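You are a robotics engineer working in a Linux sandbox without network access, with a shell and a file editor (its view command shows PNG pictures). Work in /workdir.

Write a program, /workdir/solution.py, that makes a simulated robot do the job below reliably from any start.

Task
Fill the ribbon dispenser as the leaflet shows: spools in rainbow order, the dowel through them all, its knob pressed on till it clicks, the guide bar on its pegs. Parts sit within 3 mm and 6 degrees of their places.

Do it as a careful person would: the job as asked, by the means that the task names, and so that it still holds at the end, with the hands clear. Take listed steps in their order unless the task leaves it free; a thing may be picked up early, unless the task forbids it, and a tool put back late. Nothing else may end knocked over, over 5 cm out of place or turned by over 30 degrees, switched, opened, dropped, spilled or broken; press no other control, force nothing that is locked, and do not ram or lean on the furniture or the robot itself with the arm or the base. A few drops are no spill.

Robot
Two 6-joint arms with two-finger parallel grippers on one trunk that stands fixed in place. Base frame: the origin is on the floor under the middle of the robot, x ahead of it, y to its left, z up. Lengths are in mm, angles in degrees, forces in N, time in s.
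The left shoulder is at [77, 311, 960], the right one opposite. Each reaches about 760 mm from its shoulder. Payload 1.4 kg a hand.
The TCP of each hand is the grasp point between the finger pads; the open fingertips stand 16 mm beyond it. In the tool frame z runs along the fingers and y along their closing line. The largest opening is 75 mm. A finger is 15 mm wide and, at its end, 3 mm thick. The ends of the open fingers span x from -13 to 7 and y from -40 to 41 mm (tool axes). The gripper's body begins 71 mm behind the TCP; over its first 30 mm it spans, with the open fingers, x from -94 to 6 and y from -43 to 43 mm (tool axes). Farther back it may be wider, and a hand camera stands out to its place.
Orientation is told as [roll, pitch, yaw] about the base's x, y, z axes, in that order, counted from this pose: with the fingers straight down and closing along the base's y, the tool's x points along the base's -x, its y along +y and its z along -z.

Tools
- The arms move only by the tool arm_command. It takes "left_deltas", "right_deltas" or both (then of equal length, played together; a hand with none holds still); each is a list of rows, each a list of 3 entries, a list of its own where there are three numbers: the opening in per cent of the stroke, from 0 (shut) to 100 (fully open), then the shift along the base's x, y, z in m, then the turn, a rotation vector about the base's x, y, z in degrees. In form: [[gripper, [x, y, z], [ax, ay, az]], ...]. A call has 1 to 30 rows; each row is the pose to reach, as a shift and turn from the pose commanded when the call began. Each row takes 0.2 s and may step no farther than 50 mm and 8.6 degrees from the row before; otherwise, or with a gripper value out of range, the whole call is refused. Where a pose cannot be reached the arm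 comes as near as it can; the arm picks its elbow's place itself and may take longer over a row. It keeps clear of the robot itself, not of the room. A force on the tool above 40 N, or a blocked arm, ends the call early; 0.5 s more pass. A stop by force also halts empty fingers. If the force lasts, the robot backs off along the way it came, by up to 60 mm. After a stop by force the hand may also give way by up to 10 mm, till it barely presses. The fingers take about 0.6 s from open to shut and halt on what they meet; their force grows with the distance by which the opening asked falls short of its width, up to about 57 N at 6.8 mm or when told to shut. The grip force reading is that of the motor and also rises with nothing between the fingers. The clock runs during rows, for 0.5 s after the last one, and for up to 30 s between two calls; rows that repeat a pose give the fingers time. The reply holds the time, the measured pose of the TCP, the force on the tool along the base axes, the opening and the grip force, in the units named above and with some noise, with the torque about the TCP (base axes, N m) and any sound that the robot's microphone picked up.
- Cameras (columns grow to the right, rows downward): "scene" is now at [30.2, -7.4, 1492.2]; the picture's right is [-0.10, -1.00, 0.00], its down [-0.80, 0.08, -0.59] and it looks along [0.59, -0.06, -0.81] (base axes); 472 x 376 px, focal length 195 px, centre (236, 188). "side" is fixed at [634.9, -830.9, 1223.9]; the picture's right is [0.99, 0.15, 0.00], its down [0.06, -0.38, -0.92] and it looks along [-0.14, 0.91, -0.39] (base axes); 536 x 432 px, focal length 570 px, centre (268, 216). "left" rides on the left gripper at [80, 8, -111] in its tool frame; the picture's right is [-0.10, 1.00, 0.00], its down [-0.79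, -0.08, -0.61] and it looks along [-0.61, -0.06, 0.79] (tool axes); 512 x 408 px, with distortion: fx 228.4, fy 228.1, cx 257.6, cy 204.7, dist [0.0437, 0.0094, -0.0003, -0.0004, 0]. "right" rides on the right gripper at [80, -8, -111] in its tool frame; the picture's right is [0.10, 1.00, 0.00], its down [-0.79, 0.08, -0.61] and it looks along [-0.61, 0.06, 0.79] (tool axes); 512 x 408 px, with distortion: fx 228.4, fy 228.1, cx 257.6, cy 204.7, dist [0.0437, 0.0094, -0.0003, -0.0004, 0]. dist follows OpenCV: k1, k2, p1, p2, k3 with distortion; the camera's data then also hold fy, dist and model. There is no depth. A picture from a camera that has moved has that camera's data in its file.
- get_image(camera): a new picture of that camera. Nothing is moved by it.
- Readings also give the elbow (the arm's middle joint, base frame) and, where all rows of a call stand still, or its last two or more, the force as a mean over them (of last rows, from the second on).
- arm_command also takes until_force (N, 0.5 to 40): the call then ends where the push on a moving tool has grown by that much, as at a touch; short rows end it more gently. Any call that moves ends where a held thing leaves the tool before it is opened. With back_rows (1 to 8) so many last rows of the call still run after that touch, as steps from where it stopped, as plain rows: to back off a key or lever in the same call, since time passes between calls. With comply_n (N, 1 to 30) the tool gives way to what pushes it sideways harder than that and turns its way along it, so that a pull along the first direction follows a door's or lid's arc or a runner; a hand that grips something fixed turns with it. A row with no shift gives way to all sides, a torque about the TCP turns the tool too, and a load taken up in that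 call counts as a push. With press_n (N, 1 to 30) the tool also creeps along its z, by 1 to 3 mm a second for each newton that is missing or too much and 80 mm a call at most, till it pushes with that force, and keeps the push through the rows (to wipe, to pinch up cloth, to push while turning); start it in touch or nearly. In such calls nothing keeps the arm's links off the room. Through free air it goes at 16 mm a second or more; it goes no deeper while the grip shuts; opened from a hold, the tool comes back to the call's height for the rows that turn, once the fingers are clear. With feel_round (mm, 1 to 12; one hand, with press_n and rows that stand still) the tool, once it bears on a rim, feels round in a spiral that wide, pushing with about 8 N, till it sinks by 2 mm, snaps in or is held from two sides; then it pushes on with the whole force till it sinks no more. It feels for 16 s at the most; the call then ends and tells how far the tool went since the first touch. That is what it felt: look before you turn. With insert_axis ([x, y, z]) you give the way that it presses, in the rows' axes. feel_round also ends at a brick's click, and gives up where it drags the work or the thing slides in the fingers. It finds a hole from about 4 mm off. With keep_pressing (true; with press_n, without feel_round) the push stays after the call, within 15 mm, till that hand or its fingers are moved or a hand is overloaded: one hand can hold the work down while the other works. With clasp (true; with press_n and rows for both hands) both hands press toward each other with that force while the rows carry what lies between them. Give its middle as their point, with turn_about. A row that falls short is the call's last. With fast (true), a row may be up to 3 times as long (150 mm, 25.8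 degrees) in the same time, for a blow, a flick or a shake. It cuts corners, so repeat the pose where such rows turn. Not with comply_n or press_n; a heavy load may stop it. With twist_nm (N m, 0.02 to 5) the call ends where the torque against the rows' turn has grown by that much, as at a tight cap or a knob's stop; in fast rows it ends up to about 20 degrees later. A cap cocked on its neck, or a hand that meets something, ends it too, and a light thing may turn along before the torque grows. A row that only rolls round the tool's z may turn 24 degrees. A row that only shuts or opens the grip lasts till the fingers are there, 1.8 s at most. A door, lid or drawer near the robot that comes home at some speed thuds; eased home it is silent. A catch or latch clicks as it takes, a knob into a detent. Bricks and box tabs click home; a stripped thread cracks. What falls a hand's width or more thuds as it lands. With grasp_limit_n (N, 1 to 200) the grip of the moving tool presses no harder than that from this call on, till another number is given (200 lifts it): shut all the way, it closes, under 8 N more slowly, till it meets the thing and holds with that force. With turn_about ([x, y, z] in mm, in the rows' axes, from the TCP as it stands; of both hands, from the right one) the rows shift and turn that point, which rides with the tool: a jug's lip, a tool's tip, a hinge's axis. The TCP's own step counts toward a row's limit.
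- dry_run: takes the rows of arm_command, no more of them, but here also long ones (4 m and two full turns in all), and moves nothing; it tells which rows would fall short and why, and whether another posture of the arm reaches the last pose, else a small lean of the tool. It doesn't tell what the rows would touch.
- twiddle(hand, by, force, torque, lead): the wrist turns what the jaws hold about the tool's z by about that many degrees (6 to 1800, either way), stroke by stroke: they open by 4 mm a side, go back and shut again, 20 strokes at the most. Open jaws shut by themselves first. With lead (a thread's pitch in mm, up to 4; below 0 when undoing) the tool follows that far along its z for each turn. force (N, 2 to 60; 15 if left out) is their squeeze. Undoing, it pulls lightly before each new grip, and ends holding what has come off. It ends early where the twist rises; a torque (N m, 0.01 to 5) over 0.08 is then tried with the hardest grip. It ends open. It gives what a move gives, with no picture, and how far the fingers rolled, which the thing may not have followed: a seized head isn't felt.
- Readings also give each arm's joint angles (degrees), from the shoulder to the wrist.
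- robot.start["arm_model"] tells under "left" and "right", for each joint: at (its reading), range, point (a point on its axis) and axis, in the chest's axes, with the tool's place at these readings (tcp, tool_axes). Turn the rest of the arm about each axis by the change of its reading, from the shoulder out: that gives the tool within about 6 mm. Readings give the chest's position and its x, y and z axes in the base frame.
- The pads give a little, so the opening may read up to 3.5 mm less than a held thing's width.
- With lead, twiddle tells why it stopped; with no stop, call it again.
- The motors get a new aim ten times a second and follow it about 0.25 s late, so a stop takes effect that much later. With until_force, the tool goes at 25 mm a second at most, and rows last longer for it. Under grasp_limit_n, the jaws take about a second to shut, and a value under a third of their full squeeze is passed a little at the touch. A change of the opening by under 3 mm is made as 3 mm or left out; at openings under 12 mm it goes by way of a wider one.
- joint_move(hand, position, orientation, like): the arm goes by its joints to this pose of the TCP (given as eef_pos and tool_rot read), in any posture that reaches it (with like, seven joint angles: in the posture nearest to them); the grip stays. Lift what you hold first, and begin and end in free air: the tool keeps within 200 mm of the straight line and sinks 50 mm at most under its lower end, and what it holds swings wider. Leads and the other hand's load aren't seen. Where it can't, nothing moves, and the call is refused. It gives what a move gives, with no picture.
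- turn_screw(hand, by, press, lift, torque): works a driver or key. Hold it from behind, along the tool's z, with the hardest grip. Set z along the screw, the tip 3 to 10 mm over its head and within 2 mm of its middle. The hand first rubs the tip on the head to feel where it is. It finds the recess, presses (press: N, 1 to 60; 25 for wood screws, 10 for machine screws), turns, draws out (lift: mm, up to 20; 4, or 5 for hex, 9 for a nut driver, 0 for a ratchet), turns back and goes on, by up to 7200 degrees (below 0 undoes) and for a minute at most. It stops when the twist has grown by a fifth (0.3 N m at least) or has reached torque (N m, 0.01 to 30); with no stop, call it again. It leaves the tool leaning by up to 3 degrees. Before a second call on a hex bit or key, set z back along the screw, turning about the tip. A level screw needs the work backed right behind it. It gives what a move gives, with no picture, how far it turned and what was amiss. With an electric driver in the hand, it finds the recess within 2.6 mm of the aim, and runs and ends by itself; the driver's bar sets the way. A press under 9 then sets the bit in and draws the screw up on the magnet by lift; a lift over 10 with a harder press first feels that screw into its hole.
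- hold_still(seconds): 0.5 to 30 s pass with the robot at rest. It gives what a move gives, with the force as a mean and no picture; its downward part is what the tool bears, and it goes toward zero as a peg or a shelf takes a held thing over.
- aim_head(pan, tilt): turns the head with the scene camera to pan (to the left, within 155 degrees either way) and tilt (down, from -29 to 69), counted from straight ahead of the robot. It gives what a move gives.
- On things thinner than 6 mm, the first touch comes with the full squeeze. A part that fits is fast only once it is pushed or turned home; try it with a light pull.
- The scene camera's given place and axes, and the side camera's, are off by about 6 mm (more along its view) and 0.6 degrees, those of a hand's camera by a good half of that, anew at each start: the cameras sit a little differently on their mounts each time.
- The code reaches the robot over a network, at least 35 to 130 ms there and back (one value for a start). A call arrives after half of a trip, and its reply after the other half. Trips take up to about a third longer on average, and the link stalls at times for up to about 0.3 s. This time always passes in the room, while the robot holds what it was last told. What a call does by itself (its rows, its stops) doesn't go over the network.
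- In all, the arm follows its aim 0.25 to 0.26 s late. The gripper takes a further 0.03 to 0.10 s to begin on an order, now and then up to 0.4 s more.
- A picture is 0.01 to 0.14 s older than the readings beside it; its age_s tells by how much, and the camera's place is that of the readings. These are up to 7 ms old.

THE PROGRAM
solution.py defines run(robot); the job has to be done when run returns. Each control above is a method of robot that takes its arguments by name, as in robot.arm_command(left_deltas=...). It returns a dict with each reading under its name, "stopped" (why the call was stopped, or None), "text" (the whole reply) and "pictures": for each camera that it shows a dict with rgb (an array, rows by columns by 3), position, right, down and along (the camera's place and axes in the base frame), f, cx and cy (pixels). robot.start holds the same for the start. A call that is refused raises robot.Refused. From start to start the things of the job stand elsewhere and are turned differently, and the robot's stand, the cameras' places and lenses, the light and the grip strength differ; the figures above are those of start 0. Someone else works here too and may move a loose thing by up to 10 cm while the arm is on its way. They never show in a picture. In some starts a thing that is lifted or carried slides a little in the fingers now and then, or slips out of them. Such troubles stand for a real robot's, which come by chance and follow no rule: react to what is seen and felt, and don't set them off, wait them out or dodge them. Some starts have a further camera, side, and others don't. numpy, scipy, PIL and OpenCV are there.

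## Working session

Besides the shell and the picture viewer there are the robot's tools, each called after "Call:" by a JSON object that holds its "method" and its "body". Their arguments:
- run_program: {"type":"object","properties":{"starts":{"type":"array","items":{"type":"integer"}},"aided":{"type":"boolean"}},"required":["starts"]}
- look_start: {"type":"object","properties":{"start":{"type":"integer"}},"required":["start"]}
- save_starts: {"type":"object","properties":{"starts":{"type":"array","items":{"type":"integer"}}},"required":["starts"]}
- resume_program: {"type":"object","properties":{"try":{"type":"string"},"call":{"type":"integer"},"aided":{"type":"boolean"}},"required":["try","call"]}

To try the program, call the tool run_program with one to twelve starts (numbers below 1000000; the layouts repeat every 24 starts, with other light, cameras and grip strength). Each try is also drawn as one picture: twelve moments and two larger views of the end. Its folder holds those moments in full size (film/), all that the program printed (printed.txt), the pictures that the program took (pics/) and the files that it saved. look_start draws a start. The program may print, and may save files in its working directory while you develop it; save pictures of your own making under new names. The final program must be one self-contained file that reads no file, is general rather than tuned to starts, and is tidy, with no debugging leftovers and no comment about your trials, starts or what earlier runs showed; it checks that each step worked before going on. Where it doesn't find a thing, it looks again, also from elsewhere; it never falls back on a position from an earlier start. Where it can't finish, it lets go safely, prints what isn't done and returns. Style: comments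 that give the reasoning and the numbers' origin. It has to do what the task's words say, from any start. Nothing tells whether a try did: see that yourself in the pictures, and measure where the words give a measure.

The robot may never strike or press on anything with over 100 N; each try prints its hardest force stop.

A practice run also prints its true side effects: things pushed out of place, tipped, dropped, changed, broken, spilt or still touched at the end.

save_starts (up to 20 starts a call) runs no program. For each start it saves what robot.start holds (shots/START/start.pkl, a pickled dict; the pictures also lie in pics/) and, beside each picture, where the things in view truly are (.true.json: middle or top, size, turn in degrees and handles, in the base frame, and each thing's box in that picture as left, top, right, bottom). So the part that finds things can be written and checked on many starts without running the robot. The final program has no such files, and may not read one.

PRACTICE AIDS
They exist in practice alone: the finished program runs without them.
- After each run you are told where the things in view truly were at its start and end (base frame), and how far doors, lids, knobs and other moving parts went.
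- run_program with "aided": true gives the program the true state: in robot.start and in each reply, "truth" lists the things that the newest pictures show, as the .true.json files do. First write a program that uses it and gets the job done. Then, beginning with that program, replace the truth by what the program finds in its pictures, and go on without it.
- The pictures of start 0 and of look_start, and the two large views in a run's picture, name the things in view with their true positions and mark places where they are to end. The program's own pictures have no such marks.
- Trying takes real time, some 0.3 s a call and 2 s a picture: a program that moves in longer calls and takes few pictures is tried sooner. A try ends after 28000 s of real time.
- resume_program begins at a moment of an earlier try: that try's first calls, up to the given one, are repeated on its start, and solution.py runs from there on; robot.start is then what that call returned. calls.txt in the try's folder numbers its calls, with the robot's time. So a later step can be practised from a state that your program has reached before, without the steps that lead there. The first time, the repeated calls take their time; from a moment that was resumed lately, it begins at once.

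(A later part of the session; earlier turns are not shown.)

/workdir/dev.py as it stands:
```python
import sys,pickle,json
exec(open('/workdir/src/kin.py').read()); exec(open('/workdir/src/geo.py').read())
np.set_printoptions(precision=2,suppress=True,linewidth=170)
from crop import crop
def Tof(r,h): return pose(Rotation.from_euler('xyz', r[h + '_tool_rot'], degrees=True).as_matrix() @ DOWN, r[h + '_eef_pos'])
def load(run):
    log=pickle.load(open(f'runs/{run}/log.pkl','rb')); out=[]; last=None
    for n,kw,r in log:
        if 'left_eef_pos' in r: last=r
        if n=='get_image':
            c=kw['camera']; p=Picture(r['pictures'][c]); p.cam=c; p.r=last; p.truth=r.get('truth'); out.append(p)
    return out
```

```bash
cd /workdir; cat s/h_hands.py
```

```text
# ---------------------------------------------------------------------------------------- hands

# Places on the table within the arms' reach, for keeping track of a search.
SPOTS = np.array([(x, y, TABLE_Z + 20.0) for x in range(120, 800, 30) for y in range(-600, 900, 30)])


# The way out of the cradle for each kind of part, and how far along it the part is free.
EXITS = {'spool': (Z, 58), 'dowel': (X, 202), 'knob': (-X, 15), 'bar': (Z, 13)}


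def course(start, legs):
    """Rows on straight legs. A leg is its number of rows and the values at its end."""
    ends = [np.array(end, float) for _, end in [(0, start), *legs]]
    return np.concatenate([np.linspace(a, b, rows + 1)[1:] for (rows, _), a, b in zip(legs, ends, ends[1:])])


class Hands:
    """Moving, looking, gripping and letting go."""

    def __init__(self, robot):
        self.rig = Rig(robot)
        self.world = self.rig.world
        self.room = Room(self.world)
        self.planner = Planner(self.room)
        self.unseen = np.ones(len(SPOTS))
        self.seen = set()  # the parts that the last picture showed

    # Moving.

    def go(self, hand, path, give=7.0):
        """Follows a path, and returns by how many mm the hand fell short. The arm yields some 5 mm for
        each newton, so falling short by more than `give` means that it has met something."""
        world = self.world
        give += 12 * (self.rig.adrift[hand] == 3)
        stopped = self.rig.follow(hand, path)
        for holder in SIDE:
            if (load := world.load(holder)) and world.opening[holder] < 3:
                world.lose(load)
                raise Failed(f'the {load} slipped out of the {holder} hand')
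        short = norm((tool_at(hand, path[-1]) - tool_at(hand, world.q[hand]))[:3, 3])
        if stopped:
            raise Failed(f'the {hand} hand was stopped ({stopped})')
        if short > give:
            self.rig.relax(hand)
            raise Failed(f'the {hand} hand was held up {short:.0f} mm short')
        return short

    def path_through(self, hand, poses):
        """The readings for poses that begin at the present one. The joints' slack follows their way."""
        way = self.world.way[hand]
        last = self.rig.ways(hand, self.world.readings_for(hand, poses, way))[-1]
        path = self.world.readings_for(hand, poses, np.linspace(way, last, len(poses)))
        if leeway(path[-1]) < -1:
            raise Failed(f'the {hand} hand is at the end of its reach')
        return path

    def slide(self, hand, T, step=12.0, give=7.0):
        """Straight to a pose, by so many mm a row."""
        return self.go(hand, paced(hand, self.path_through(hand, line(self.world.tool(hand), T, 12)), step, step / 3), give)

    def engagement(self, hand):
        """How deep the hand's load is in the cradle, on the dowel or on the pegs; 0 if it is free."""
        name = self.world.load(hand)
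        if not name:
            return 0
        (axis, free), off = EXITS[kind(name)], (self.world.between('cradle', name) - HOMES[name])[:3, 3]
        return max(free - off @ axis, 0) if norm(np.cross(off, axis)) < 20 else 0

    def free_hands(self):
        return [hand for hand in SIDE if not self.engagement(hand)]

    def withdraw(self, hand):
        """Takes the load back the way it came."""
        world, depth = self.world, self.engagement(hand)
        if depth:
            axis = world.pose('cradle')[:3, :3] @ EXITS[kind(world.load(hand))][0]
            self.slide(hand, moved(world.tool(hand), (depth + 10) * axis), 6, 15)

    def travel(self, hand, q):
        if np.abs(q - self.world.q[hand]).max() > 1.5:
            self.withdraw(hand)
            self.go(hand, self.room.route(hand, q), 12)

    def come(self, hand, T):
        """To a pose, by whatever way is free."""
        q = self.world.readings_for(hand, T)
        if leeway(q) < -1:
            raise Failed(f'the {hand} hand is at the end of its reach')
        self.travel(hand, q)

    def park(self, hand):
        self.travel(hand, PARKED[hand])

    def trim(self, hand, T, points, within):
        """Brings points of the tool's frame to where the pose T puts them, to within so many mm.
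        Where a shake makes it worse, the hand touches something."""
        world, bias, before = self.world, 0, np.inf
        for _ in range(5):
            off = norm(apply(world.tool(hand), points) - apply(T, points)).max()
            if off < within or off > max(before, 2 * within):
                return
            q = world.readings_for(hand, T)
            self.rig.shake(hand, q + bias)
            bias, before = np.clip(bias + 0.5 * (q - world.q[hand]), -0.3, 0.3), off

    def wiggle(self, hand, pivot, twists):
        """Moves the tool by twists, one a row, about a point and along the cradle's axes."""
        frame = pose(self.world.pose('cradle')[:3, :3], pivot)
        self.go(hand, self.path_through(hand, frame @ twist(twists) @ inv(frame) @ self.world.tool(hand)), 15)

    def rub(self, hand, touching, point, push, stroke, asides):
        """Draws a point of the load to and fro over a hole under a light push, each stroke so many mm aside.
        At the tool's pose `touching` it would just enter; the push and the stroke are in the cradle's axes."""
        world, axes, side = self.world, self.world.pose('cradle')[:3, :3], unit(np.cross(push, stroke))
        ends = [end * (-1) ** i * stroke + aside * side for i, aside in enumerate(asides) for end in (-1, 1)]
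        offsets = course((world.tool(hand) - touching)[:3, 3] @ axes, [*zip([4, *[7, 1] * len(asides)], ends), (3, 0 * X)])
        path = self.path_through(hand, moved(touching, offsets @ axes.T))
        pushes = np.outer(np.minimum(np.arange(len(path)) / 4, 1), axes @ push)
        self.go(hand, path + self.rig.effort(hand, path, apply(world.between(hand, world.load(hand)), point), pushes), 25)

    # Looking.

    def study(self, picture, wanted=()):
        world = self.world
        self.seen = seen = world.study(picture, wanted)
        if sum(world.carrier(name) == 'cradle' for name in seen) > 2:  # the spools in it tell where it is
            seen.add('cradle')
            world.misses['cradle'] = 0
        if 'cradle' in seen and world.carrier('dowel') == 'cradle':  # and it tells where the hidden dowel is
            seen.add('dowel')
        for name in seen:
            if world.carrier(name) == 'table':
                self.room.admit(name)
        spots = apply(inv(world.camera(picture.hand)), SPOTS)
        self.unseen *= 1 - 0.7 * (picture.sees(spots) & (norm(spots) < 550))
        return seen

    def look(self, hand, *wanted):
        """Takes a picture, and tells whether it shows all that is wanted."""
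        return set(wanted) <= self.study(self.rig.picture(hand), wanted)

    def in_view(self, hand, q, points):
        """For each posture and point: is the point in the clear part of the picture, and how far is it?"""
        sights = apply(inv(self.world.tool(hand, q=q)), points) - LENS[hand][:3, 3]
        slopes = sights[..., :2] / np.maximum(sights[..., 2:], 1)
        return (slopes[..., 0] < 0) & (slopes[..., 0] > -0.62) & (np.abs(slopes[..., 1]) < 0.9), norm(sights)

    def search(self, names):
        """Looks over the table till the parts are found: first around where they were, or near the others."""
        world = self.world
        self.unseen[:] = np.maximum(self.unseen, 0.5 * any(name in world.parts for name in names))
        for turn_ in range(16):
            missing = [name for name in names if not world.knows(name)]
            if not missing:
                return
            lost = [name for name in missing if name in world.parts]
            hints = [world.pose(name)[:2, 3] for name in lost or world.parts] or [(450, 100)]
            near = np.exp(-0.5 * (norm(SPOTS[:, None, :2] - hints).min(1) / (70 + 15 * turn_ if lost else 170)) ** 2)
            weights, options = self.unseen ** 2 * (near + 0.002), []
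            for hand, target in itertools.product(self.free_hands(), world.random.choice(SPOTS, 4, p=weights / weights.sum())):
                q = self.room.views(hand, target, 260, 420)
                q = q[self.room.clearance_at(hand, q) > 25] if len(q) else q
                if len(q):
                    T = world.tool(hand, q=q)
                    clear, far = self.in_view(hand, q, SPOTS)
                    # Steep views part the spools of a row best. The unknown is kept 110 mm below the gripper.
                    steep = np.clip((T[:, 2, 3:] - TABLE_Z + 100) / far - 0.45, 0, 0.35)
                    centres, radii = self.room.balls(hand, T, STROKE, self.room.held(hand))
                    gain = (clear * (far < 520) * steep) @ weights * ((centres[..., 2] - radii).min(1) > TABLE_Z + 110)
                    gain *= (0.4 if world.load(hand) else 1) / (1 + norm(q - world.q[hand]) / 300)
                    options.append((gain.max(), hand, q[gain.argmax()]))
            gain, hand, q = max(options, key=lambda option: option[0], default=(0, None, None))
            if gain > 0:
                self.travel(hand, q)
                self.look(hand, *(missing if turn_ > 7 else lost))
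        missing = [name for name in names if not world.knows(name)]
        if missing:
            raise Failed('not found: ' + ', '.join(missing))

    def viewpoint(self, hand, groups, near, liking, busy=()):
        """The posture with the freest sight of some groups of points, and its worth, to which liking(q, rays)
        adds. It keeps clear of the other arm's coming postures, `busy`."""
        world, other, points = self.world, OTHER[hand], np.vstack(groups)
        rooms = [self.room] + [self.room.supposing(other, posture) for posture in busy]
        scene = {name: entry for name, entry in world.scene().items() if name != hand}

        def best_of(q, count):
            eyes = apply(world.tool(hand, q=q), LENS[hand][:3, 3])
            clear, distance = self.in_view(hand, q, points)
            for i, point in enumerate(points):
                rays, arm = unit(eyes - point), arm_balls(other, world.q[other]) - point
                reach = np.clip(rays @ arm.T, 0, distance[:, i, None])
                clear[:, i] &= cast(point + 4 * rays.mean(0), rays, scene)[0] > distance[:, i] - 10
                clear[:, i] &= norm(reach[..., None] * rays[:, None] - arm).min(1) > ARM_RADIUS
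            shares = [group.mean(1) for group in np.split(clear, np.cumsum([len(group) for group in groups[:-1]], dtype=int), 1)]
            # From under 35 degrees the parts stand against things that have no model, not against the mat.
            rays = unit(points.mean(0) - eyes)
            worth = np.mean(shares, 0) + 0.5 * np.min(shares, 0) - np.abs(distance.mean(1) - near) / 500
            worth += liking(q, rays) - 5 * np.maximum(rays[:, 2] + 0.57, 0) - 0.3 * np.maximum(3 - leeway(q), 0)
            order = np.argsort(-worth)[:80]
            q, worth = q[order], worth[order] - sum(0.1 * np.maximum(24 - room.clearance_at(hand, q[order]), 0) for room in rooms)
            order = np.argsort(-worth)[:count]
            return q[order], worth[order]

        q, worth = best_of(np.vstack([world.q[hand], self.room.views(hand, points.mean(0), near - 30, near + 170)]), 8)
        for degrees in (8, 4):
            q, worth = best_of(np.vstack([q, q.repeat(40, 0) + world.random.normal(0, degrees, (40 * len(q), 6))]), 5)
        return q[0], worth[0]

    def inspect(self, name, hand=None, like=None):
        """Looks closely at a part, if possible from a posture like the given one. Tells whether it was seen."""
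        world, options = self.world, []
        points = np.array([world.pose(name)[:3, 3]]) + (45 * Z if name == 'cradle' else 0)
        for hand in [hand] if hand else self.free_hands():
            near = world.q[hand] if like is None else like
            q, worth = self.viewpoint(hand, [points], 220, lambda q, rays: -norm(q - near) / 200 - 0.4 * rays[:, 2])
            options.append((worth - 0.4 * bool(world.load(hand)), hand, q))
        _, hand, q = max(options, key=lambda option: option[0])
        self.travel(hand, q)
        return self.look(hand, name)

    def locate(self, name):
        """Makes sure of a part that was missed: by a closer look, or else by a search."""
        world = self.world
        if world.misses[name] == 1 and world.carrier(name) not in SIDE and not self.inspect(name):
            world.lose(name)
        self.search([name])

    def approach(self, hand, name, goal):
        """To the pose goal(), which depends on a part, and a look at that part. If the arm's errors there are
        still unsure by over 3 mm, it first looks from further off."""
        world = self.world
        q = world.readings_for(hand, goal())
        if np.trace(world.doubt(lambda x: inv(world.tool(hand, x, q)) @ world.pose(name, x))) > 4 ** 2:
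            self.confirm(name, self.inspect(name, hand, q))
        self.come(hand, goal())
        self.confirm(name, self.look(hand, name))

    def confirm(self, name, seen):
        if not seen:
            self.world.misses[name] += 1
            raise Failed(f'the {name} was not seen where it was expected')

    # Gripping.

    def close_on(self, hand, name, width, grasp):
        """Grips a part; `grasp` is the tool's pose in the part's frame."""
        world, rig = self.world, self.rig

        def goal(back=50):
            return world.pose(name) @ grasp @ shift(-back * Z)

        def gap(opening):
            return self.room.clearance(hand, np.array([goal(back) for back in (0, 20, 50)]), opening, None, [name], 6.0).min()

        openings = [min(width + extra, STROKE) for extra in (22, 16, 12, 9, 6)]
        rig.grip[hand] = max(openings, key=lambda opening: min(gap(opening), (opening - width) / 2))
        self.approach(hand, name, goal)
        for back in (22, 0):
            off = twist_of(inv(world.tool(hand)) @ goal(back + 25))
            if norm(off[:3]) > 15 or norm(off[3:]) > 10 or gap(width + 6) < -0.5:
                raise Failed(f'the {name} lies otherwise than planned')
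            self.slide(hand, goal(back))
            if back:
                self.look(hand, name)
        self.trim(hand, goal(0), np.zeros((1, 3)), 3)
        if abs(rig.set_grip(hand, 0) - width + 1.5) > 3.5:
            felt = world.opening[hand]
            self.let_go(hand, width + 8)
            world.nudge(name, 5, 8)
            raise Failed(f'the fingers shut to {felt:.0f} mm on the {name}')

    def hold(self, hand, name):
        """From now on the part rides on the hand. The pads have centred it and turned it parallel to them."""
        world = self.world
        place = world.between(hand, name)
        if name == 'bar':
            across = np.cross(place[:3, 1], Y) * np.sign(place[1, 1])
        else:
            across = np.cross(place[:3, 0], place[:3, 0] * [1, 0, 1])
        pinch = apply(place, (inv(place)[:3, 3] @ X) * X)
        place = shift(pinch * [1, 0, 1]) @ turn(np.degrees(across)) @ shift(-pinch) @ place
        lever = np.eye(6)
        lever[:3, 3:] = np.radians(np.cross(np.eye(3), place[:3, 3] - pinch * [1, 0, 1])).T
        world.put(name, hand, world.tool(hand) @ place, along(place, lever @ spread([1.5, 0.3, 1.5], [0.6, 2, 0.6]) @ lever.T))

    def get_clear(self, hand, first):
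        """Moves by a short first leg, which frees the hand, and then on by 33 mm: in the same direction
        if there is room and reach for that, else up and aside."""
        world, start = self.world, self.world.tool(hand)
        free = moved(start, first)
        onward = [33 * unit(first), 33 * Z, *(33 * Z + 30 * turns(Z, range(0, 360, 45))[:, :3, 0])]

        def ease(way):
            q = world.readings_for(hand, way[4:])
            return min(self.room.clearance_at(hand, q).min(), leeway(q).min(), 2)

        way = max((np.vstack([line(start, free, 3), line(free, moved(free, by), 8)]) for by in onward), key=ease)
        self.go(hand, paced(hand, self.path_through(hand, way), 12, 4), 9)

    def take(self, hand, name, width, grasp):
        self.close_on(hand, name, width, grasp)
        self.hold(hand, name)
        self.get_clear(hand, 12 * Z)

    def let_go(self, hand, opening):
        self.rig.set_grip(hand, opening)
        self.get_clear(hand, -15 * self.world.tool(hand)[:3, 2])

    def fetch(self, name, putters):
        """Takes a part, if possible so that one of the putters can put it in. Returns the hand."""
        self.locate(name)
        rating, hand, width, grasp = self.planner.best_grasp(name, putters)
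        if rating == -np.inf:
            self.world.misses[name] = 1
            raise Failed(f'no grasp for the {name}')
        self.park(OTHER[hand])
        self.take(hand, name, width, grasp)
        return hand

    def set_down(self, hand, putters=tuple(SIDE), berths=()):
        """Puts the load down for a while."""
        world, name = self.world, self.world.load(hand)
        self.withdraw(hand)
        self.look(hand, name)
        place = self.planner.resting_place(hand, putters, berths)

        def goal(up):
            return moved(place, up * Z) @ world.between(name, hand)

        if OTHER[hand] in self.free_hands():
            self.park(OTHER[hand])
        self.come(hand, goal(45))
        self.look(hand, name)
        self.slide(hand, goal(12))
        self.slide(hand, goal(-1), 4, 12)
        world.put(name, 'table', moved(world.pose(name), (place - world.pose(name))[2, 3] * Z), along(place, spread([3, 3, 0.5], [1, 1, 4])))
        self.let_go(hand, world.opening[hand] + 8)
        self.confirm(name, self.look(hand, name))

    def lower(self, hand):
        """Where no good place for the load is found, it is let go on whatever lies below it."""
        world, name = self.world, self.world.load(hand)
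        if not self.engagement(hand):
            height = apply(world.pose(name), SHAPES[name].corners)[:, 2].min() - TABLE_Z
            with contextlib.suppress(Failed):
                self.slide(hand, moved(world.tool(hand), -height * Z), 8)
        world.lose(name)
        self.let_go(hand, world.opening[hand] + 8)
```

```bash
cd /workdir; sed -n 1,250p s/i_job.py
```

```text
# ------------------------------------------------------------------------------------------ job

STEPS = [*RAINBOW, 'dowel', 'knob', 'bar']
# How far the dowel is from home when its tip meets the near end plate, and when the shoulder behind
# the tip meets the near and the far one. The knob meets the tip 12 mm from home, the bar its pegs 9.7.
TIP_MEETS, SHOULDER_MEETS = 196, (184, 10)
SINK = 0.5  # the dowel's play in the end plates' holes


class Job(Hands):
    """The leaflet's steps."""

    def __init__(self, robot):
        super().__init__(robot)
        self.clicked = False

    def off_home(self, name):
        """How many mm and degrees a part is from its place in the cradle."""
        place = inv(HOMES[name]) @ self.world.between('cradle', name)
        tilt = angle(place[:3, 0] * (1 if name in ('dowel', 'knob') else np.sign(place[0, 0])), X)
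        return norm(place[:3, 3]), max(tilt, angle(place[:3, 2], Z) if name == 'bar' else 0)

    def in_place(self, name):
        """A spool that isn't down in its slot lies on a divider, which is 19 mm higher."""
        world = self.world
        if name == 'knob':
            return world.carrier(name) == 'cradle'
        if name not in world.parts or world.misses[name] or world.carrier(name) in SIDE:
            return False
        return (np.array(self.off_home(name)) < ((6, 9) if name in RAINBOW else (2.5, 4))).all()

    def seating(self, hand):
        """The rating and the best of the load's like poses in the cradle, for the way in which it is held."""
        ratings, seats = self.planner.settings(hand, self.world.load(hand), self.planner.present_grasp(hand), [OTHER[hand]], 2)
        return ratings[0], seats[0]

    def seat_for(self, hand):
        rating, seat = self.seating(hand)
        if rating == -np.inf:
            raise Failed(f'the {self.world.load(hand)} can not be put in as it is held')
        return seat

    def empty_hands(self, but=None):
        """A dowel that is well into the cradle is left there."""
        for hand in SIDE:
            if self.world.load(hand) not in (None, but):
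                (self.leave_dowel if self.world.load(hand) == 'dowel' and self.engagement(hand) > 120 else self.set_down)(hand)

    def pick(self, name, putters=tuple(SIDE)):
        """Gets a part into a hand that can put it in, by way of the table if need be. Returns the hand."""
        self.empty_hands(name)
        for _ in range(3):
            hand = self.world.carrier(name)
            if hand not in SIDE:
                hand = self.fetch(name, putters)
            if hand in putters and self.seating(hand)[0] > -np.inf:
                return hand
            self.set_down(hand, putters)
        raise Failed(f'no grasp serves to put the {name} in')

    def carrying(self, hand, place):
        """The tool's pose that brings its load to a pose in the cradle's frame."""
        return self.world.pose('cradle') @ place @ self.world.between(self.world.load(hand), hand)

    def doubt_in_cradle(self, name, point):
        """The covariance of a part's point along the cradle's axes."""
        world, axes = self.world, self.world.between('cradle', name)[:3, :3]
        return axes @ world.doubt(lambda x: inv(world.pose('cradle', x)) @ world.pose(name, x) @ shift(point)) @ axes.T

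    def least_sure(self, name, point):
        """The direction across the dowel's line, in the cradle's axes, along which a part's point is least sure."""
        return np.r_[0, np.linalg.eigh(self.doubt_in_cradle(name, point)[1:, 1:])[1][:, -1]]

    def watch(self, eye, name, point, on_part, on_cradle, busy, anew=False):
        """The idle hand looks at a fit, across the direction in which a point of the part is least sure, or
        anew, across its last line of sight. It stays where it is if that will do, and goes elsewhere if the
        picture tells nothing."""
        world = self.world
        spreads, axes = np.linalg.eigh(self.doubt_in_cradle(name, point))
        axis, weight = axes[:, -1], np.clip(2 * np.sqrt(spreads[-1]) - 0.8, 0, 1.5)
        if anew:
            axis, weight = unit((apply(inv(world.pose('cradle')), world.camera(eye)[:3, 3]) - BORE) * [0, 1, 1]), 2.5
        axis = world.pose('cradle')[:3, :3] @ axis
        groups = [apply(world.pose(name), on_part), apply(world.pose('cradle'), on_cradle)]
        for staying in (0.45, -0.5, -1):
            def liking(q, rays):
                way = norm(q - world.q[eye])
                return staying * (way < 1 + 20 * (staying < 0)) - way / 800 - weight * (rays @ axis) ** 2

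            self.travel(eye, self.viewpoint(eye, groups, 190, liking, busy)[0])
            if 'cradle' in self.study(self.rig.picture(eye), ('cradle', name)):
                return
        self.confirm('cradle', False)

    # The spools.

    def lay_spool(self, name):
        world, hand = self.world, self.pick(name)
        seat = self.seat_for(hand)
        # On the way down it keeps to the middle between the end plate and its neighbours.
        slot = seat[0, 3]
        walls = [-PLATE[0] - 11.1, PLATE[0] + 11.1] + [HOMES[spool][0, 3] for spool in RAINBOW if self.in_place(spool)]
        aside = sum(min([34] + [side * (wall - slot) for wall in walls if side * (wall - slot) > 0]) * side for side in (-1, 1)) / 2

        def goal(x=aside, z=BORE[2] + 64):
            return self.carrying(hand, moved(seat, [x, 0, z - seat[2, 3]]))

        self.approach(hand, 'cradle', goal)
        seat = self.seat_for(hand)
        self.slide(hand, goal(aside, BORE[2] + 25))
        self.look(hand, 'cradle', name)
        if abs(aside) > 1:
            self.slide(hand, goal(0, BORE[2] + 24))
        # Held up more than 13 mm short, it rides on a divider. Lower down it is in its slot, wedged by a
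        # degree or two of tilt, and drops home when it is let go.
        for stroke in (5, 8, 0):
            self.slide(hand, goal(0, seat[2, 3]), 8, 30)
            height = world.between('cradle', name)[2, 3]
            if height < BORE[2] + 13:
                break
            if not stroke:
                raise Failed(f'the {name} spool did not go down into its slot')
            self.rub(hand, goal(0, height), 0 * X, -0.5 * Z, stroke * X, (0, 0))
        world.put(name, 'cradle', moved(world.pose(name), (HOMES[name] - world.between('cradle', name))[2, 3] * Z), spread(2, 4))
        world.nudge('cradle', 1, 0.5)
        self.let_go(hand, world.opening[hand] + 7)
        self.confirm(name, self.look(hand, name))

    # The dowel.

    def dowel_out(self):
        """How far the dowel still has to go."""
        return self.world.between('cradle', 'dowel')[0, 3] - HOMES['dowel'][0, 3]

    def pin_dowel(self):
        """The holes that the dowel has entered leave it only so much play."""
        world, out = self.world, self.dowel_out()
        for x, entered in zip((87, -87), SHOULDER_MEETS):
            def in_hole(state):
                return shift(-BORE) @ inv(world.pose('cradle', state)) @ world.pose('dowel', state) @ shift((x - 102 - out) * X)

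            if out < entered + 9:
                world.pin(in_hole, [1000] + [0.5 if out < entered - 2 else 1.2] * 2)

    def watch_dowel(self, hand, seat, to, anew=False):
        """Looks at the dowel from where the idle hand won't be in the way till it is `to` from home.
        Returns how far out it is."""
        world, out = self.world, self.dowel_out()
        outside = np.outer([1, 0.8, 0.4], -np.clip(out + 5, 14, 204) * X) + 5 * seat[2, :3]
        busy = [world.readings_for(hand, self.carrying(hand, moved(seat, at * X))) for at in (out, to)]
        tops = [[87, 11, 68], [30, 11, 65], [-20, 11, 65]]
        self.watch(OTHER[hand], 'dowel', DOWEL_TIP * X * (out > TIP_MEETS - 3), outside, tops, busy, anew)
        self.pin_dowel()
        return self.dowel_out()

    def start_dowel(self, hand):
        """Puts the tip into the near end plate, where it has 1.5 mm of play all round. If a plain poke misses,
        the fit is looked at from elsewhere, and the tip feels for the hole with less than slides the cradle."""
        world, seat, tip = self.world, self.seat_for(hand), DOWEL_TIP * X

        def goal(out, up=0):
            return self.carrying(hand, moved(seat, [out, 0, up]))

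        self.look(hand, 'dowel')
        self.come(hand, goal(230, 30))
        self.look(hand, 'dowel')
        self.watch_dowel(hand, seat, 200)
        for tried in range(4):
            self.slide(hand, goal(TIP_MEETS + 10), 12, 12)
            for looks in range(3):
                self.look(hand, 'dowel')
                self.watch_dowel(hand, seat, 170, tried > 0 and looks == 0)
                if np.trace(self.doubt_in_cradle('dowel', tip)[1:, 1:]) < 0.9 ** 2:
                    break
            self.slide(hand, goal(TIP_MEETS + 5), 4)
            if tried:
                stroke = apply(turn(90 * (tried - 1) * X), 7 * self.least_sure('dowel', tip))
                self.rub(hand, goal(TIP_MEETS), tip, -0.5 * X, stroke, (0, 1.8, -1.8))
            else:
                self.trim(hand, goal(TIP_MEETS + 5), apply(world.between(hand, 'dowel'), [tip]), 1.5)
            self.slide(hand, goal(TIP_MEETS - 7), 3, 15)
            world.add_doubt('cradle', spread([3, 1.5, 0], [0, 0, 1.5]))
            if self.watch_dowel(hand, seat, 130) < TIP_MEETS - 3:
                return
            world.add_doubt('dowel', spread(0.5, 1))
        raise Failed('the tip did not find the hole')

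    def work_in(self, hand, catch, centring):
        """Works the dowel's square shoulder past the edge that it meets at `catch`. The cradle slides at under 1 N,
        so a plain push would only shove it. A sway that dies away leaves the cradle in line with the dowel;
        then a slow nod under a light push finds the height."""
        before = catch + 2.5 - self.dowel_out()
        legs = [(2, [before, 0, 0, 0, 0, 0])]
        legs += [(2, [before, 0, 0, 0, 0, (-1) ** i * sway]) for i, sway in enumerate(np.arange(2.4, 0.7, -0.2))] * centring
        legs += [(2, [before, 0, 0, 0, 0, 0]), (4, [before - 5, 0, 0, 0, -1.2, 0]), (12, [before - 7, 0, 0, 0, 1.2, 0]),
                 (12, [before - 8.5, 0, 0, 0, -1.2, 0]), (3, [before - 9.5, 0, 0, 0, 0, 0])]
        self.wiggle(hand, self.world.tool(hand)[:3, 3], course(np.zeros(6), legs))

    def push_dowel(self, hand, end):
        """Pushes it in by stages till it is `end` from home. After each stage a look tells whether the
        dowel went in or took the cradle along."""
        world, (near, far) = self.world, SHOULDER_MEETS
        seat = HOMES['dowel'] @ turn(twist_of(world.between('cradle', 'dowel'))[3] * X)
        for to, catch in ((near - 6, near), (125, None), (75, None), (26, None), (far + 5, None), (far - 6, far), (0, None)):
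            to = max(to, end)
            for tried in range(6):
                before = self.dowel_out()
                if before < to + (4.5 if to else 1.5):
                    break
                if catch or tried:
                    self.work_in(hand, catch or before, bool(catch))
                else:
                    self.slide(hand, self.carrying(hand, moved(seat, (to or -1) * X)), min(2 + (before - to) / 8, 8), 15)
                world.add_doubt('cradle', spread([2 + (before - to) / 5, 1.5, 0], [0, 0, 1.5]))
                self.watch_dowel(hand, seat, max(to - 60, 0))
            else:
                raise Failed(f'the dowel is stuck {self.dowel_out():.0f} mm short')

    def leave_dowel(self, hand):
        """Let go, it sinks by its play in the holes."""
        world, out = self.world, self.dowel_out()
        world.put('dowel', 'cradle', world.pose('cradle') @ moved(HOMES['dowel'], [out, 0, -SINK]), spread([1.5, 0.3, 0.3], 0.15 if out < 9 else 1))
        self.let_go(hand, world.opening[hand] + 10)
        self.look(hand, 'dowel')

    def take_head(self, hands, then, push=0):
        """Grips the head of the dowel that lies in the cradle, fit for some motions or a push. Returns the hand."""
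        world, grasps, options = self.world, GRASPS['dowel'][0], []
        for hand in hands:
            ratings, poses = self.planner.takings(hand, 'dowel', grasps, [OTHER[hand]] * (not push), then, -push * world.pose('cradle')[:3, 0])
            ratings = ratings - grasps.costs
            options.append((ratings.max(), hand, poses[ratings.argmax()]))
        rating, hand, grasp = max(options, key=lambda option: option[0])
        if rating == -np.inf:
            raise Failed("no grasp for the dowel's head")
        if not push:
            self.park(OTHER[hand])
        self.close_on(hand, 'dowel', grasps.width, grasp)
        self.hold(hand, 'dowel')
        world.nudge('cradle', 1.5, 1.5)
        self.look(hand, 'cradle')
        self.pin_dowel()
        return hand

    def thread_dowel(self, name):
        """Goes on from wherever the dowel is. Where the fingers that brought it would meet the end plate,
        it is left sticking out, and the next round takes it by its head."""
        world, hand = self.world, self.world.carrier(name)
        if hand == 'cradle':
            self.empty_hands()
```

```bash
cd /workdir; sed -n 251,480p s/i_job.py; cat s/z_run.py; cat x/all3.py; cat x/dev.py
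```

```text
            self.locate(name)
            hand = self.take_head(SIDE, [(shift(-self.dowel_out() * world.pose('cradle')[:3, 0]), [])])
        elif hand not in SIDE or not self.engagement(hand) or self.dowel_out() > TIP_MEETS - 3:
            hand = self.pick(name)
            self.start_dowel(hand)
        short = self.planner.shortfall(self.planner.present_grasp(hand))[0]
        self.push_dowel(hand, max(short, 26) if short > 3 else 0)
        self.leave_dowel(hand)

    def swing(self, target):
        """Slides the cradle over the table to a pose, by the dowel's head."""
        world = self.world
        self.empty_hands()
        way = arc(world.pose('cradle'), target, 8)
        if self.planner.bar_in_way(way):
            self.set_down(self.fetch('bar', SIDE), SIDE, way)
        hand = self.take_head(SIDE, [(T @ inv(way[0]), ['cradle']) for T in way[[3, 7]]])
        held = world.between('cradle', hand)
        try:
            # The joints trail by 7 mm under the drag; the hand then goes back to where the cradle has got to.
            self.go(hand, paced(hand, self.path_through(hand, arc(world.pose('cradle'), target, 20) @ held), 8, 2.5), 30)
            self.rig.relax(hand)
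        finally:
            T = world.tool(hand) @ inv(held)
            world.put('cradle', 'table', turn(turn_of(T) * Z, [*T[:2, 3], TABLE_Z]), spread([3, 3, 0.05], [0.02, 0.02, 3]))
            self.room.admit('cradle')
            self.look(hand, 'cradle')
            self.leave_dowel(hand)
        self.confirm('cradle', self.inspect('cradle'))

    # The knob.

    def knob_out(self):
        """How far the knob still has to go on the dowel."""
        return -204 - self.world.between('dowel', 'knob')[0, 3]

    def squeeze(self, hand, force, rest=0.0):
        """Both hands push toward each other and ease off again. That takes one call, since an arm that still
        presses hard at a call's end counts as blocked. Tells whether the knob has clicked."""
        world, rig = self.world, self.rig
        rows = int(force / 2) + 2
        forces = np.outer(course(rest, [(rows, force), (2, force), (rows // 2 + 1, rest), (1, rest)]), world.pose('cradle')[:3, 0])
        rig.heard = ''
        rig.press(dict(world.q), {hand: forces, OTHER[hand]: -forces})
        self.clicked |= 'snap' in rig.heard or 'click' in rig.heard
        return self.clicked

    def slip_knob_on(self, hand, goal):
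        """Its hole is hardly wider than the tip, so it has to feel for it. Once on the tip it slides to within
        2 mm of home under 3 N, and off the tip it stays 12 mm out."""
        world = self.world
        for tried in range(4):
            self.slide(hand, goal(17), 4, 15)
            self.look(hand, 'knob', 'cradle')
            self.pin_dowel()
            stroke = apply(turn(90 * tried * X), (5 + tried) * self.least_sure('knob', 10 * X))
            for asides in ((0, 0.9, -0.9), (1.8, 2.7, -0.4), (-1.8, -2.7, 0.4)):
                self.rub(hand, goal(12), 10 * X, 0.8 * X, stroke, asides)
                if self.squeeze(hand, 3, 0.5) or self.knob_out() < 7:
                    return
            world.add_doubt('cradle', spread([3, 1.5, 0], [0, 0, 1.5]))
            world.nudge('knob', 1, 2)
        raise Failed('the knob did not find the tip')

    def press_knob(self, name):
        """One hand holds the dowel's head, which would else slide out, and the other presses."""
        world = self.world
        hand, place = self.planner.pressing()
        if not np.allclose(place, world.pose('cradle')):
            self.swing(place)
        if self.dowel_out() > 3.5:
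            self.fit('dowel')
        other, seat = OTHER[hand], self.seat_for(self.pick(name, [hand]))

        def goal(out, up=0):
            return self.carrying(hand, moved(seat, [-out, 0, up - SINK]))

        self.approach(hand, 'cradle', lambda: goal(40, 25))
        self.slide(hand, goal(26))
        self.look(hand, name)
        for _ in range(3):
            self.watch(other, name, 10 * X, [12 * X, 7 * X + 11 * seat[2, :3]], [[-102, 11, 41], [-87, 11, 68], [-30, 11, 65]], [])
            if np.trace(self.doubt_in_cradle(name, 10 * X)) < 0.7 ** 2:
                break
        self.take_head([other], [], PRESS)
        try:
            self.look(hand, name)
            self.slip_knob_on(hand, goal)
            for force in (PRESS, 1.25 * PRESS, 1.5 * PRESS):
                if self.clicked or self.squeeze(hand, force):
                    break
            if not self.clicked and self.knob_out() > 4:
                raise Failed('the knob does not go home')
            world.put(name, 'cradle', world.pose('cradle') @ HOMES[name], spread(1.5, 2))
            self.let_go(hand, 32)
        finally:
            self.withdraw(hand)
            world.nudge('cradle', 2, 1)
            self.look(other, 'cradle')
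            self.leave_dowel(other)

    # The bar.

    def set_bar(self, name):
        world, hand = self.world, self.pick(name)
        seat, holes = self.seat_for(hand), np.array([[-70, 0, 0], [70, 0, 0]])

        def goal(up):
            return self.carrying(hand, moved(seat, up * Z))

        def height():
            self.watch(OTHER[hand], name, holes[0], [[x, 0, 10] for x in (-80, -50, 50, 80)], [[x, 11, 68] for x in (-87, 0, 87)],
                       [world.readings_for(hand, goal(0))])
            return (world.between('cradle', name) - HOMES[name])[2, 3]

        self.approach(hand, 'cradle', lambda: goal(60))
        self.slide(hand, goal(16))
        for _ in range(3):
            self.look(hand, name)
            height()
            if np.trace(self.doubt_in_cradle(name, holes[0])) < 0.6 ** 2:
                break
        for tried in range(5):
            self.slide(hand, goal(13), 3)
            self.trim(hand, goal(13), apply(world.between(hand, name), holes), 0.8)
            self.slide(hand, goal(4), 2, 15)
            if tried:
                rows = np.arange(56)
                phase, radius = rows * 2 * np.pi / 14, np.minimum(rows / 8, 1) * np.linspace(5, 2, 56)
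                self.wiggle(hand, world.pose(name)[:3, 3], np.c_[radius * np.cos(phase), radius * np.sin(phase), -np.minimum(rows, 4),
                                                                 0 * rows, 0 * rows, 0.6 * np.sin(2.7 * phase)])
            world.nudge('cradle', 1 + tried, 1)
            self.look(hand, name)
            if height() < 7:
                break
        else:
            raise Failed('the bar did not find its pegs')
        self.slide(hand, goal(-2), 2, 15)
        world.put(name, 'cradle', world.pose(name), spread(1.5, 2))
        self.let_go(hand, 24)
        self.confirm(name, self.look(hand, name))

    # The whole.

    def persist(self, what, step, done, rounds=8):
        """Repeats a step till it has worked. Each round starts from what is known then."""
        for _ in range(rounds):
            if done():
                return
            try:
                self.locate('cradle')
                step()
            except Failed as why:
                print(f'{what}: {why}')
        if not done():
            raise Failed(f'{what}: given up')

    def fit(self, name):
        def step():
            self.locate(name)
            if not self.in_place(name):
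                {'spool': self.lay_spool, 'dowel': self.thread_dowel, 'knob': self.press_knob, 'bar': self.set_bar}[kind(name)](name)

        self.persist(name, step, lambda: self.in_place(name))
        if name in RAINBOW:
            self.world.put(name, 'cradle', self.world.pose('cradle') @ HOMES[name], spread([0.6, 0.3, 0.3], 1.5))

    def review(self, names):
        """Looks at the parts till each has been seen or missed."""
        while names:
            if not self.inspect(names[len(names) // 2]):
                self.world.misses[names[len(names) // 2]] = 1
            names = [name for name in names if name not in self.seen and not self.world.misses[name]]

    def near(self, place):
        """Whether the cradle is well within the 50 mm and 30 degrees that a thing may end from its place."""
        off = twist_of(inv(place) @ self.world.pose('cradle'))
        return norm(off[:3]) < 35 and norm(off[3:]) < 20

    def begin(self):
        for picture in list(self.rig.pictures.values()):
            self.study(picture)
        self.persist('the parts', lambda: self.search(list(SHAPES)), lambda: all(map(self.world.knows, SHAPES)))

    def fill(self):
        """The dowel will lock the spools in, so they are looked over once more when all six are laid."""
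        for name in RAINBOW:
            self.fit(name)
        with contextlib.suppress(Failed):
            self.review(RAINBOW)
        for name in RAINBOW:
            self.fit(name)

    def close(self):
        stood = self.world.pose('cradle')
        self.fit('dowel')
        self.fit('knob')
        try:
            self.persist('moving the cradle back', lambda: self.swing(stood), lambda: self.near(stood), 3)
        except Failed as why:
            print(why)
        self.fit('bar')

    def retire(self):
        """Puts down what is still held and takes both hands away."""
        for _ in range(2):
            with contextlib.suppress(Failed):
                self.empty_hands()
        for hand in SIDE:
            with contextlib.suppress(Failed):
                if self.world.load(hand):
                    self.lower(hand)
        for hand in [*SIDE] * 2:
            with contextlib.suppress(Failed):
                self.park(hand)

    def report(self):
        undone = [name for name in STEPS if not self.in_place(name)]
        if 'knob' not in undone and not self.clicked:
            undone.append('knob (it is on, but no click was heard)')
        print('Not done: ' + ', '.join(undone) if undone else 'The dispenser is filled.')


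def run(robot):
    job = Job(robot)
    try:
        job.begin()
        job.fill()
        job.close()
    except Failed as why:
        print(why)
    finally:
        job.retire()
    job.report()
def experiment(job,robot):
    w=job.world
    try:
        if not RESUME: job.begin()
        if w.carrier('dowel')=='table' and not os.environ.get('DONE'): job.fill(); checkpoint(job,'spools')
        job.close()
    except Failed as why: print(why)
    finally: job.retire()
    job.report()
_fit=Job.fit
def fit(s,n):
    was=s.in_place(n); _fit(s,n)
    if not was and n not in RAINBOW: checkpoint(s,n); print(n,np.round(s.off_home(n),1),'at %.0fs'%STATE['robot'].clock)
Job.fit=fit
import pickle,time,traceback,os,zlib,base64
np.set_printoptions(precision=2,suppress=True,linewidth=190)
NAMES={'dispenser cradle':'cradle','guide bar':'bar','end knob':'knob','spool dowel':'dowel',**{c+' satin spool':c for c in RAINBOW}}
class Logged:
    def __init__(s,robot):
        s.r=robot; s.start=robot.start; s.Refused=robot.Refused; s.log=[]; s.n=0; s.clock=0; s.truth={}
    def __getattr__(s,n):
        def f(**kw):
            r=getattr(s.r,n)(**kw); s.n+=1; s.clock=r.get('clock',s.clock)
            s.truth.update({NAMES[t['name']]:t for t in r.get('truth',[]) if t['name'] in NAMES})
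            s.log.append((s.n,n,kw,{k:v for k,v in r.items() if k!='pictures'})); 
            odd=[l for l in r['text'].split('\n') if l.strip() and not l.startswith(('clock','left','right','chest','head pan'))]
            odd=[l for l in odd if not l.startswith('stops so far')]+[l for l in r['text'].split('\n') if 'out of reach' in l]
            if n=='arm_command' and odd: note('  REPLY',odd)
            return r
        return f
LOG=[]; LOOKS=[]; STATE={}; T0=time.time()
def note(*a):
    R=STATE['robot']; LOG.append('%3d %5.0fs '%(R.n,R.clock)+' '.join(str(x) for x in a))
def world_state(w): return copy.deepcopy({k:v for k,v in vars(w).items()})
def job_state():
    job=STATE.get('job')
    return copy.deepcopy({'rig':{k:getattr(job.rig,k) for k in('aim','adrift','grip')},'job':{k:v for k,v in vars(job).items() if k not in('world','rig','room','planner')}}) if job else {}
def checkpoint(job,tag):
    st={'world':world_state(job.world),'room':{k:v for k,v in vars(job.room).items() if k!='world'},'rig':{k:v for k,v in vars(job.rig).items() if k not in('world','robot','pictures','reply')},
        'job':{k:v for k,v in vars(job).items() if k not in('world','rig','room','planner')},'n':STATE['robot'].n}
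    pickle.dump(st,open(f'cp_{tag}.pkl','wb')); note('CHECKPOINT',tag)
def restore(robot,st):
    job=Job.__new__(Job); w=World.__new__(World); vars(w).update(st['world'])
    job.world=w; job.rig=Rig.__new__(Rig); vars(job.rig).update(st['rig'],world=w,robot=robot,pictures={},reply=robot.start)
    job.room=Room.__new__(Room); vars(job.room).update(st['room'],world=w); job.planner=Planner(job.room); vars(job).update(st['job']); robot.n=st['n']
    return job
_study=World.study; _accept=World.accept; ACC=[]
def accept(w,hand,name,s):
    ACC.append('%s %.2f/%d%s'%(name[:3],s.share,s.count,'' if (k:=w.learn(hand,name,s)[2])<15 else ' !%.0f'%k)); _accept(w,hand,name,s)
def study(w,p,wanted=()):
    ACC.clear(); raw=p.rgb.astype(np.uint8); t=time.time(); before=world_state(w); seen=_study(w,p,wanted)
    note('look#%d'%len(LOOKS),p.hand[0],wanted or '',', '.join(ACC),*['MISS '+n for n in wanted if n not in seen],*['m:%s%d'%(n,k) for n,k in w.misses.items() if k],'(%.1fs)'%(time.time()-t))
    LOOKS.append(dict(hand=p.hand,png=cv2.imencode('.png',raw)[1],matrix=p.matrix,dist=p.dist,before=before,after=world_state(w),wanted=wanted,truth=dict(STATE['robot'].truth),n=STATE['robot'].n,**job_state())); return seen
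World.study=study; World.accept=accept
def traced(cls,name,after=None):
    f=getattr(cls,name)
    def g(s,*a,**k):
        if not after: note(name,*[x for x in a if isinstance(x,(str,int,float,list))])
        r=f(s,*a,**k)
        if after: note(name,*after(s,r,*a,**k))
        return r
    setattr(cls,name,g)
def terr(w,hand,T):
    e=twist_of(inv(T)@w.tool(hand)); return [hand[0],'err',(T[:3,:3]@e[:3]).round(1),'%.1f°'%norm(e[3:])]
for n in 'search inspect approach close_on let_go fetch park set_down swing take_head squeeze'.split(): traced(Job,n)
traced(Job,'slide',lambda s,r,hand,T,*a,**k: terr(s.world,hand,T)+['F',s.rig.force(hand)])
traced(Rig,'shake',lambda s,r,hand,q,*a,**k: [hand[0],'dq',(s.world.q[hand]-q).round(2),(tool_at(hand,s.world.q[hand])-tool_at(hand,q))[:3,3].round(1)])
traced(Rig,'set_grip',lambda s,r,hand,o,**k: [hand[0],o,'->',r])
traced(Job,'seat_for',lambda s,r,hand: [name:=s.world.load(hand),'held',twist_of(s.world.between(hand,name))[:3].round(1),'axis',s.world.between(hand,name)[:3,0].round(2),'seat',r[:3,3].round(0)])
_print=print
def print(*a): _print(*a); note('PRINT',*a)
def run(robot):
    robot=Logged(robot); STATE['robot']=robot; job=None
    try:
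        job=restore(robot,pickle.loads(zlib.decompress(base64.b85decode(RESUME)))) if RESUME else Job(robot)
        STATE['job']=job; experiment(job,robot)
    except Exception: print(traceback.format_exc())
    finally:
        if job: checkpoint(job,'end')
        open('log.txt','w').write('\n'.join(LOG)+'\n'); pickle.dump(LOOKS,open('looks.pkl','wb')); pickle.dump(robot.log,open('log.pkl','wb')); pickle.dump(MOVES,open('moves.pkl','wb'))
        _print('real %.0fs, %d looks, %d calls'%(time.time()-T0,len(LOOKS),robot.n))
MOVES=[]; _command=Rig.command
def command(s,aims,ways,**k):
    r=_command(s,aims,ways,**k); w=s.world
    for h in ways:
        MOVES.append(dict(n=STATE['robot'].n,hand=h,cmd=joints_at(h,aims[h][-1]),rows=len(aims[h]),way=ways[h],q=w.q[h].copy(),load=w.load(h),held=w.between(h,w.load(h)) if w.load(h) else None,path=joints_at(h,aims[h])))
    return r
Rig.command=command
traced(Rig,'press',lambda s,r,rests,forces: ['%s F %.1f mv %s'%(h[0],norm(f).max(),((tool_at(h,s.world.q[h])-tool_at(h,rests[h]))[:3,3]@s.world.pose('cradle')[:3,:3]).round(1)) for h,f in forces.items()]+['out %.1f'%(-204-s.world.between('dowel','knob')[0,3])])
def loadstate(s,hand):
    w=s.world; n=w.load(hand); D=w.between('cradle',n); t=STATE['robot'].truth; out=[n,'at',(apply(D,DOWEL_TIP*X*(n=='dowel'))-HOMES[n][:3,3]+206*X*(n=='dowel')).round(1)]
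    if n in t and 'cradle' in t:
        C=turn(t['cradle']['yaw']*Z,[*t['cradle']['centre'][:2],740]); out+=['TRUE',(apply(inv(C),t[n]['centre'])-HOMES[n][:3,3]+(98*X if n=='dowel' else 0)).round(1)]
    return out
traced(Job,'wiggle',lambda s,r,hand,*a,**k: [hand[0],*loadstate(s,hand)])
traced(Job,'rub',lambda s,r,hand,T,p,push,stroke,asides: [hand[0],'stroke',stroke.round(1),asides,*loadstate(s,hand)])
def fitstate(job,r,eye,name,point,*a):
    w=job.world; D=w.between('cradle',name); t=STATE['robot'].truth; out=[name,'out %.1f'%(D[0,3]-HOMES[name][0,3]),'org',(D[:3,3]-HOMES[name][:3,3])[1:].round(1),'tip',(apply(D,point)-HOMES[name][:3,3])[1:].round(1),'sd',np.sqrt(np.diag(job.doubt_in_cradle(name,point))).round(2),'cradle',w.pose('cradle')[:2,3].round(1)]
    if name in t and 'cradle' in t:
        C=turn(t['cradle']['yaw']*Z,[*t['cradle']['centre'][:2],740]); out+=['TRUE',(apply(inv(C),t[name]['centre'])-HOMES[name][:3,3]+(98*X if name=='dowel' else 0)).round(1)]
    return out
traced(Job,'watch',fitstate)
traced(Job,'viewpoint',lambda s,r,hand,pts,*a,**k: [hand[0],'worth %.2f'%r[1],'moves %.0f'%norm(r[0]-s.world.q[hand]),'eye',(apply(s.world.tool(hand,q=r[0]),LENS[hand][:3,3])-np.vstack(pts).mean(0))@s.world.pose('cradle')[:3,:3] if 'cradle' in s.world.parts else ''])
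```

```bash
cd /workdir; ls runs/016*; cat lg.sh; ls runs/016/*; grep -n "CHECKPOINT\|PRINT" runs/016/*18*/log.txt | cut -c1-150
```

```text
runs/016_start18:
calls.txt
cp_dowel.pkl
cp_end.pkl
cp_spools.pkl
film
film.png
log.pkl
log.txt
looks.pkl
moves.pkl
pics
printed.txt
solution.py

runs/016_start2:
calls.txt
cp_bar.pkl
cp_dowel.pkl
cp_end.pkl
cp_knob.pkl
cp_spools.pkl
film
film.png
log.pkl
log.txt
looks.pkl
moves.pkl
pics
printed.txt
solution.py

runs/016_start8:
calls.txt
cp_end.pkl
cp_spools.pkl
film
film.png
log.pkl
log.txt
looks.pkl
moves.pkl
pics
printed.txt
solution.py
#!/bin/bash
# lg.sh RUN from to [width] : the log's lines of those calls
awk -v a=$2 -v b=$3 '$1+0>=a && $1+0<=b && $2 ~ /s$/' runs/$1/log.txt | grep -v "hardest press of base, trunk or arm so far: [0-9]* N'\]$" | sed -E 's/ +/ /g; s/ \([0-9.]+s\)//; s/\[ /[/g' | cut -c1-${4:-170}ls: cannot access 'runs/016/*': No such file or directory
grep: runs/016/*18*/log.txt: No such file or directory
```

```bash
cd /workdir; grep -n "CHECKPOINT\|PRINT" runs/016_start18/log.txt | cut -c1-150; cat runs/016_start18/printed.txt | tail -20 | cut -c1-250
```

```text
39: 41   132s PRINT red: the left hand was stopped (row 16 (row 16: joint 6 at its end (1 is at the shoulder); short by 2.0 mm and 5.0 degrees))
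107: 88   227s PRINT green: the left hand was held up 12 mm short
118: 94   236s PRINT green: the left hand was held up 9 mm short
201:151   338s CHECKPOINT spools
262:191   417s PRINT dowel: the cradle was not seen where it was expected
266:193   427s PRINT dowel: the right hand was stopped (row 23 (row 23: the arm would meet the other arm; short by 22.0 mm and 3.0 degrees))
329:231   501s CHECKPOINT dowel
330:231   501s PRINT dowel [0.7 0. ] at 501s
349:245   548s PRINT knob: the left hand was held up 15 mm short
376:268   612s PRINT knob: the left hand was held up 7 mm short
404:291   671s PRINT knob: the left hand was held up 13 mm short
432:313   730s PRINT knob: the left hand was held up 16 mm short
458:332   780s PRINT knob: the left hand was held up 14 mm short
593:447  1060s PRINT knob: the knob did not find the tip
669:512  1221s PRINT knob: the knob did not find the tip
742:576  1384s PRINT knob: the knob did not find the tip
743:576  1384s PRINT knob: given up
757:587  1420s PRINT Not done: knob, bar
758:587  1420s CHECKPOINT end
red: the left hand was stopped (row 16 (row 16: joint 6 at its end (1 is at the shoulder); short by 2.0 mm and 5.0 degrees))
green: the left hand was held up 12 mm short
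green: the left hand was held up 9 mm short
dowel: the cradle was not seen where it was expected
dowel: the right hand was stopped (row 23 (row 23: the arm would meet the other arm; short by 22.0 mm and 3.0 degrees))
dowel [0.7 0. ] at 501s
knob: the left hand was held up 15 mm short
knob: the left hand was held up 7 mm short
knob: the left hand was held up 13 mm short
knob: the left hand was held up 16 mm short
knob: the left hand was held up 14 mm short
knob: the knob did not find the tip
knob: the knob did not find the tip
knob: the knob did not find the tip
knob: given up
Not done: knob, bar
real 3385s, 174 looks, 587 calls
```

```bash
cd /workdir; ./lg.sh 016_start18 231 275 200
```

```text
231 501s look#81 l ('dowel',) cra 0.94/112 !44, gre 0.96/53, blu 0.82/84, pur 0.79/77 !16, dow 0.87/23
231 501s CHECKPOINT dowel
231 501s PRINT dowel [0.7 0. ] at 501s
231 501s search ['cradle']
231 501s search ['knob']
231 501s swing
231 501s fetch bar
231 501s search ['bar']
231 501s park right
232 525s close_on left bar 16
232 525s approach left bar
234 527s look#82 l ('bar',) cra 0.96/89, red 0.85/40, ora 0.62/53 !23, yel 0.65/48, bar 0.96/161, dow 0.78/23
235 530s slide l err [-1.1 -0.4 -0.5] 0.3° F [-0.1 0.3 0.5]
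236 530s look#83 l ('bar',) cra 0.92/91, red 0.63/51, ora 0.63/59, yel 0.69/36, bar 0.91/171, dow 0.59/17
237 532s slide l err [-1.3 -0.5 -0.1] 0.2° F [0.9 0.2 0.5]
238 534s set_grip l 0 -> 15.1
239 536s set_down left
240 536s look#84 l ('bar',) cra 0.95/110, red 0.77/43, ora 0.68/57, yel 0.57/49, gre 0.57/37, bar 0.96/111, dow 0.94/17
240 536s park right
242 542s look#85 l ('bar',) cra 0.96/27 !47, bar 0.92/131, dow 1.00/40
243 545s slide l err [-2.1 -0.8 2.4] 0.9° F [1.2 0.7 4.3]
245 548s PRINT knob: the left hand was held up 15 mm short
245 548s search ['cradle']
245 548s search ['knob']
245 548s swing
245 548s set_down left
246 548s look#86 l ('bar',) cra 0.89/18 !16, bar 0.94/131, dow 0.63/38
246 548s park right
250 579s look#87 l ('bar',) cra 0.83/148, red 0.70/44, ora 0.60/60, yel 0.74/46, gre 0.76/41, blu 0.82/34, pur 0.80/25, bar 0.97/110 !83
251 582s slide l err [-0.1 0.3 -0.3] 0.4° F [0.1 -0.4 0. ]
252 584s slide l err [0.4 -0.6 0.9] 0.2° F [0.3 0.7 1.3]
252 584s let_go left 23.1
253 585s set_grip l 23.1 -> 23.0
255 587s look#88 l ('bar',) cra 0.90/120, red 0.70/46, ora 0.57/60, yel 0.72/39, gre 0.71/41, blu 0.68/38, pur 0.88/24, bar 0.93/162, dow 0.86/14
255 587s fetch bar
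255 587s search ['bar']
255 587s park right
255 587s close_on left bar 16
255 587s approach left bar
257 590s look#89 l ('bar',) cra 0.88/118, red 0.65/34, ora 0.64/53, yel 0.76/45, gre 0.73/45, blu 0.85/33, pur 0.76/17, bar 0.85/197
258 594s slide l err [0.7 1.1 -0.1] 0.3° F [-0.2 0.6 1.1]
259 594s look#90 l ('bar',) cra 0.85/110, red 0.74/27, ora 0.66/50, yel 0.67/46, gre 0.55/40, blu 0.57/21, bar 0.91/185, dow 0.60/15
260 596s slide l err [0.8 -0.6 0.3] 0.3° F [-0.4 1.1 0.4]
261 597s set_grip l 0 -> 15.1
262 599s set_down left
263 599s look#91 l ('bar',) cra 0.87/142, red 0.58/38, ora 0.64/56, yel 0.68/44, gre 0.72/40, blu 0.59/37, pur 0.78/18, bar 0.99/135, dow 0.73/15
263 599s park right
266 608s look#92 l ('bar',) cra 0.94/85 !45, yel 0.79/19, gre 0.84/49, blu 0.90/42, pur 1.00/29, bar 0.99/139, dow 0.92/37
268 612s PRINT knob: the left hand was held up 7 mm short
268 612s search ['cradle']
268 612s search ['knob']
268 612s swing
268 612s set_down left
269 612s look#93 l ('bar',) cra 0.97/88 !20, blu 0.94/53, pur 1.00/32, bar 0.99/142, dow 0.97/38
269 612s park right
272 635s look#94 l ('bar',) cra 0.92/116 !30, yel 0.88/48 !25, blu 0.75/72, pur 0.69/52, bar 0.99/125
273 638s slide l err [-0.3 0.2 0.9] 0.4° F [-0.8 -0.3 0. ]
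274 640s slide l err [0.5 -0.1 1. ] 0.2° F [1.8 0.3 2.6]
274 640s let_go left 23.1
275 641s set_grip l 23.1 -> 23.0
```

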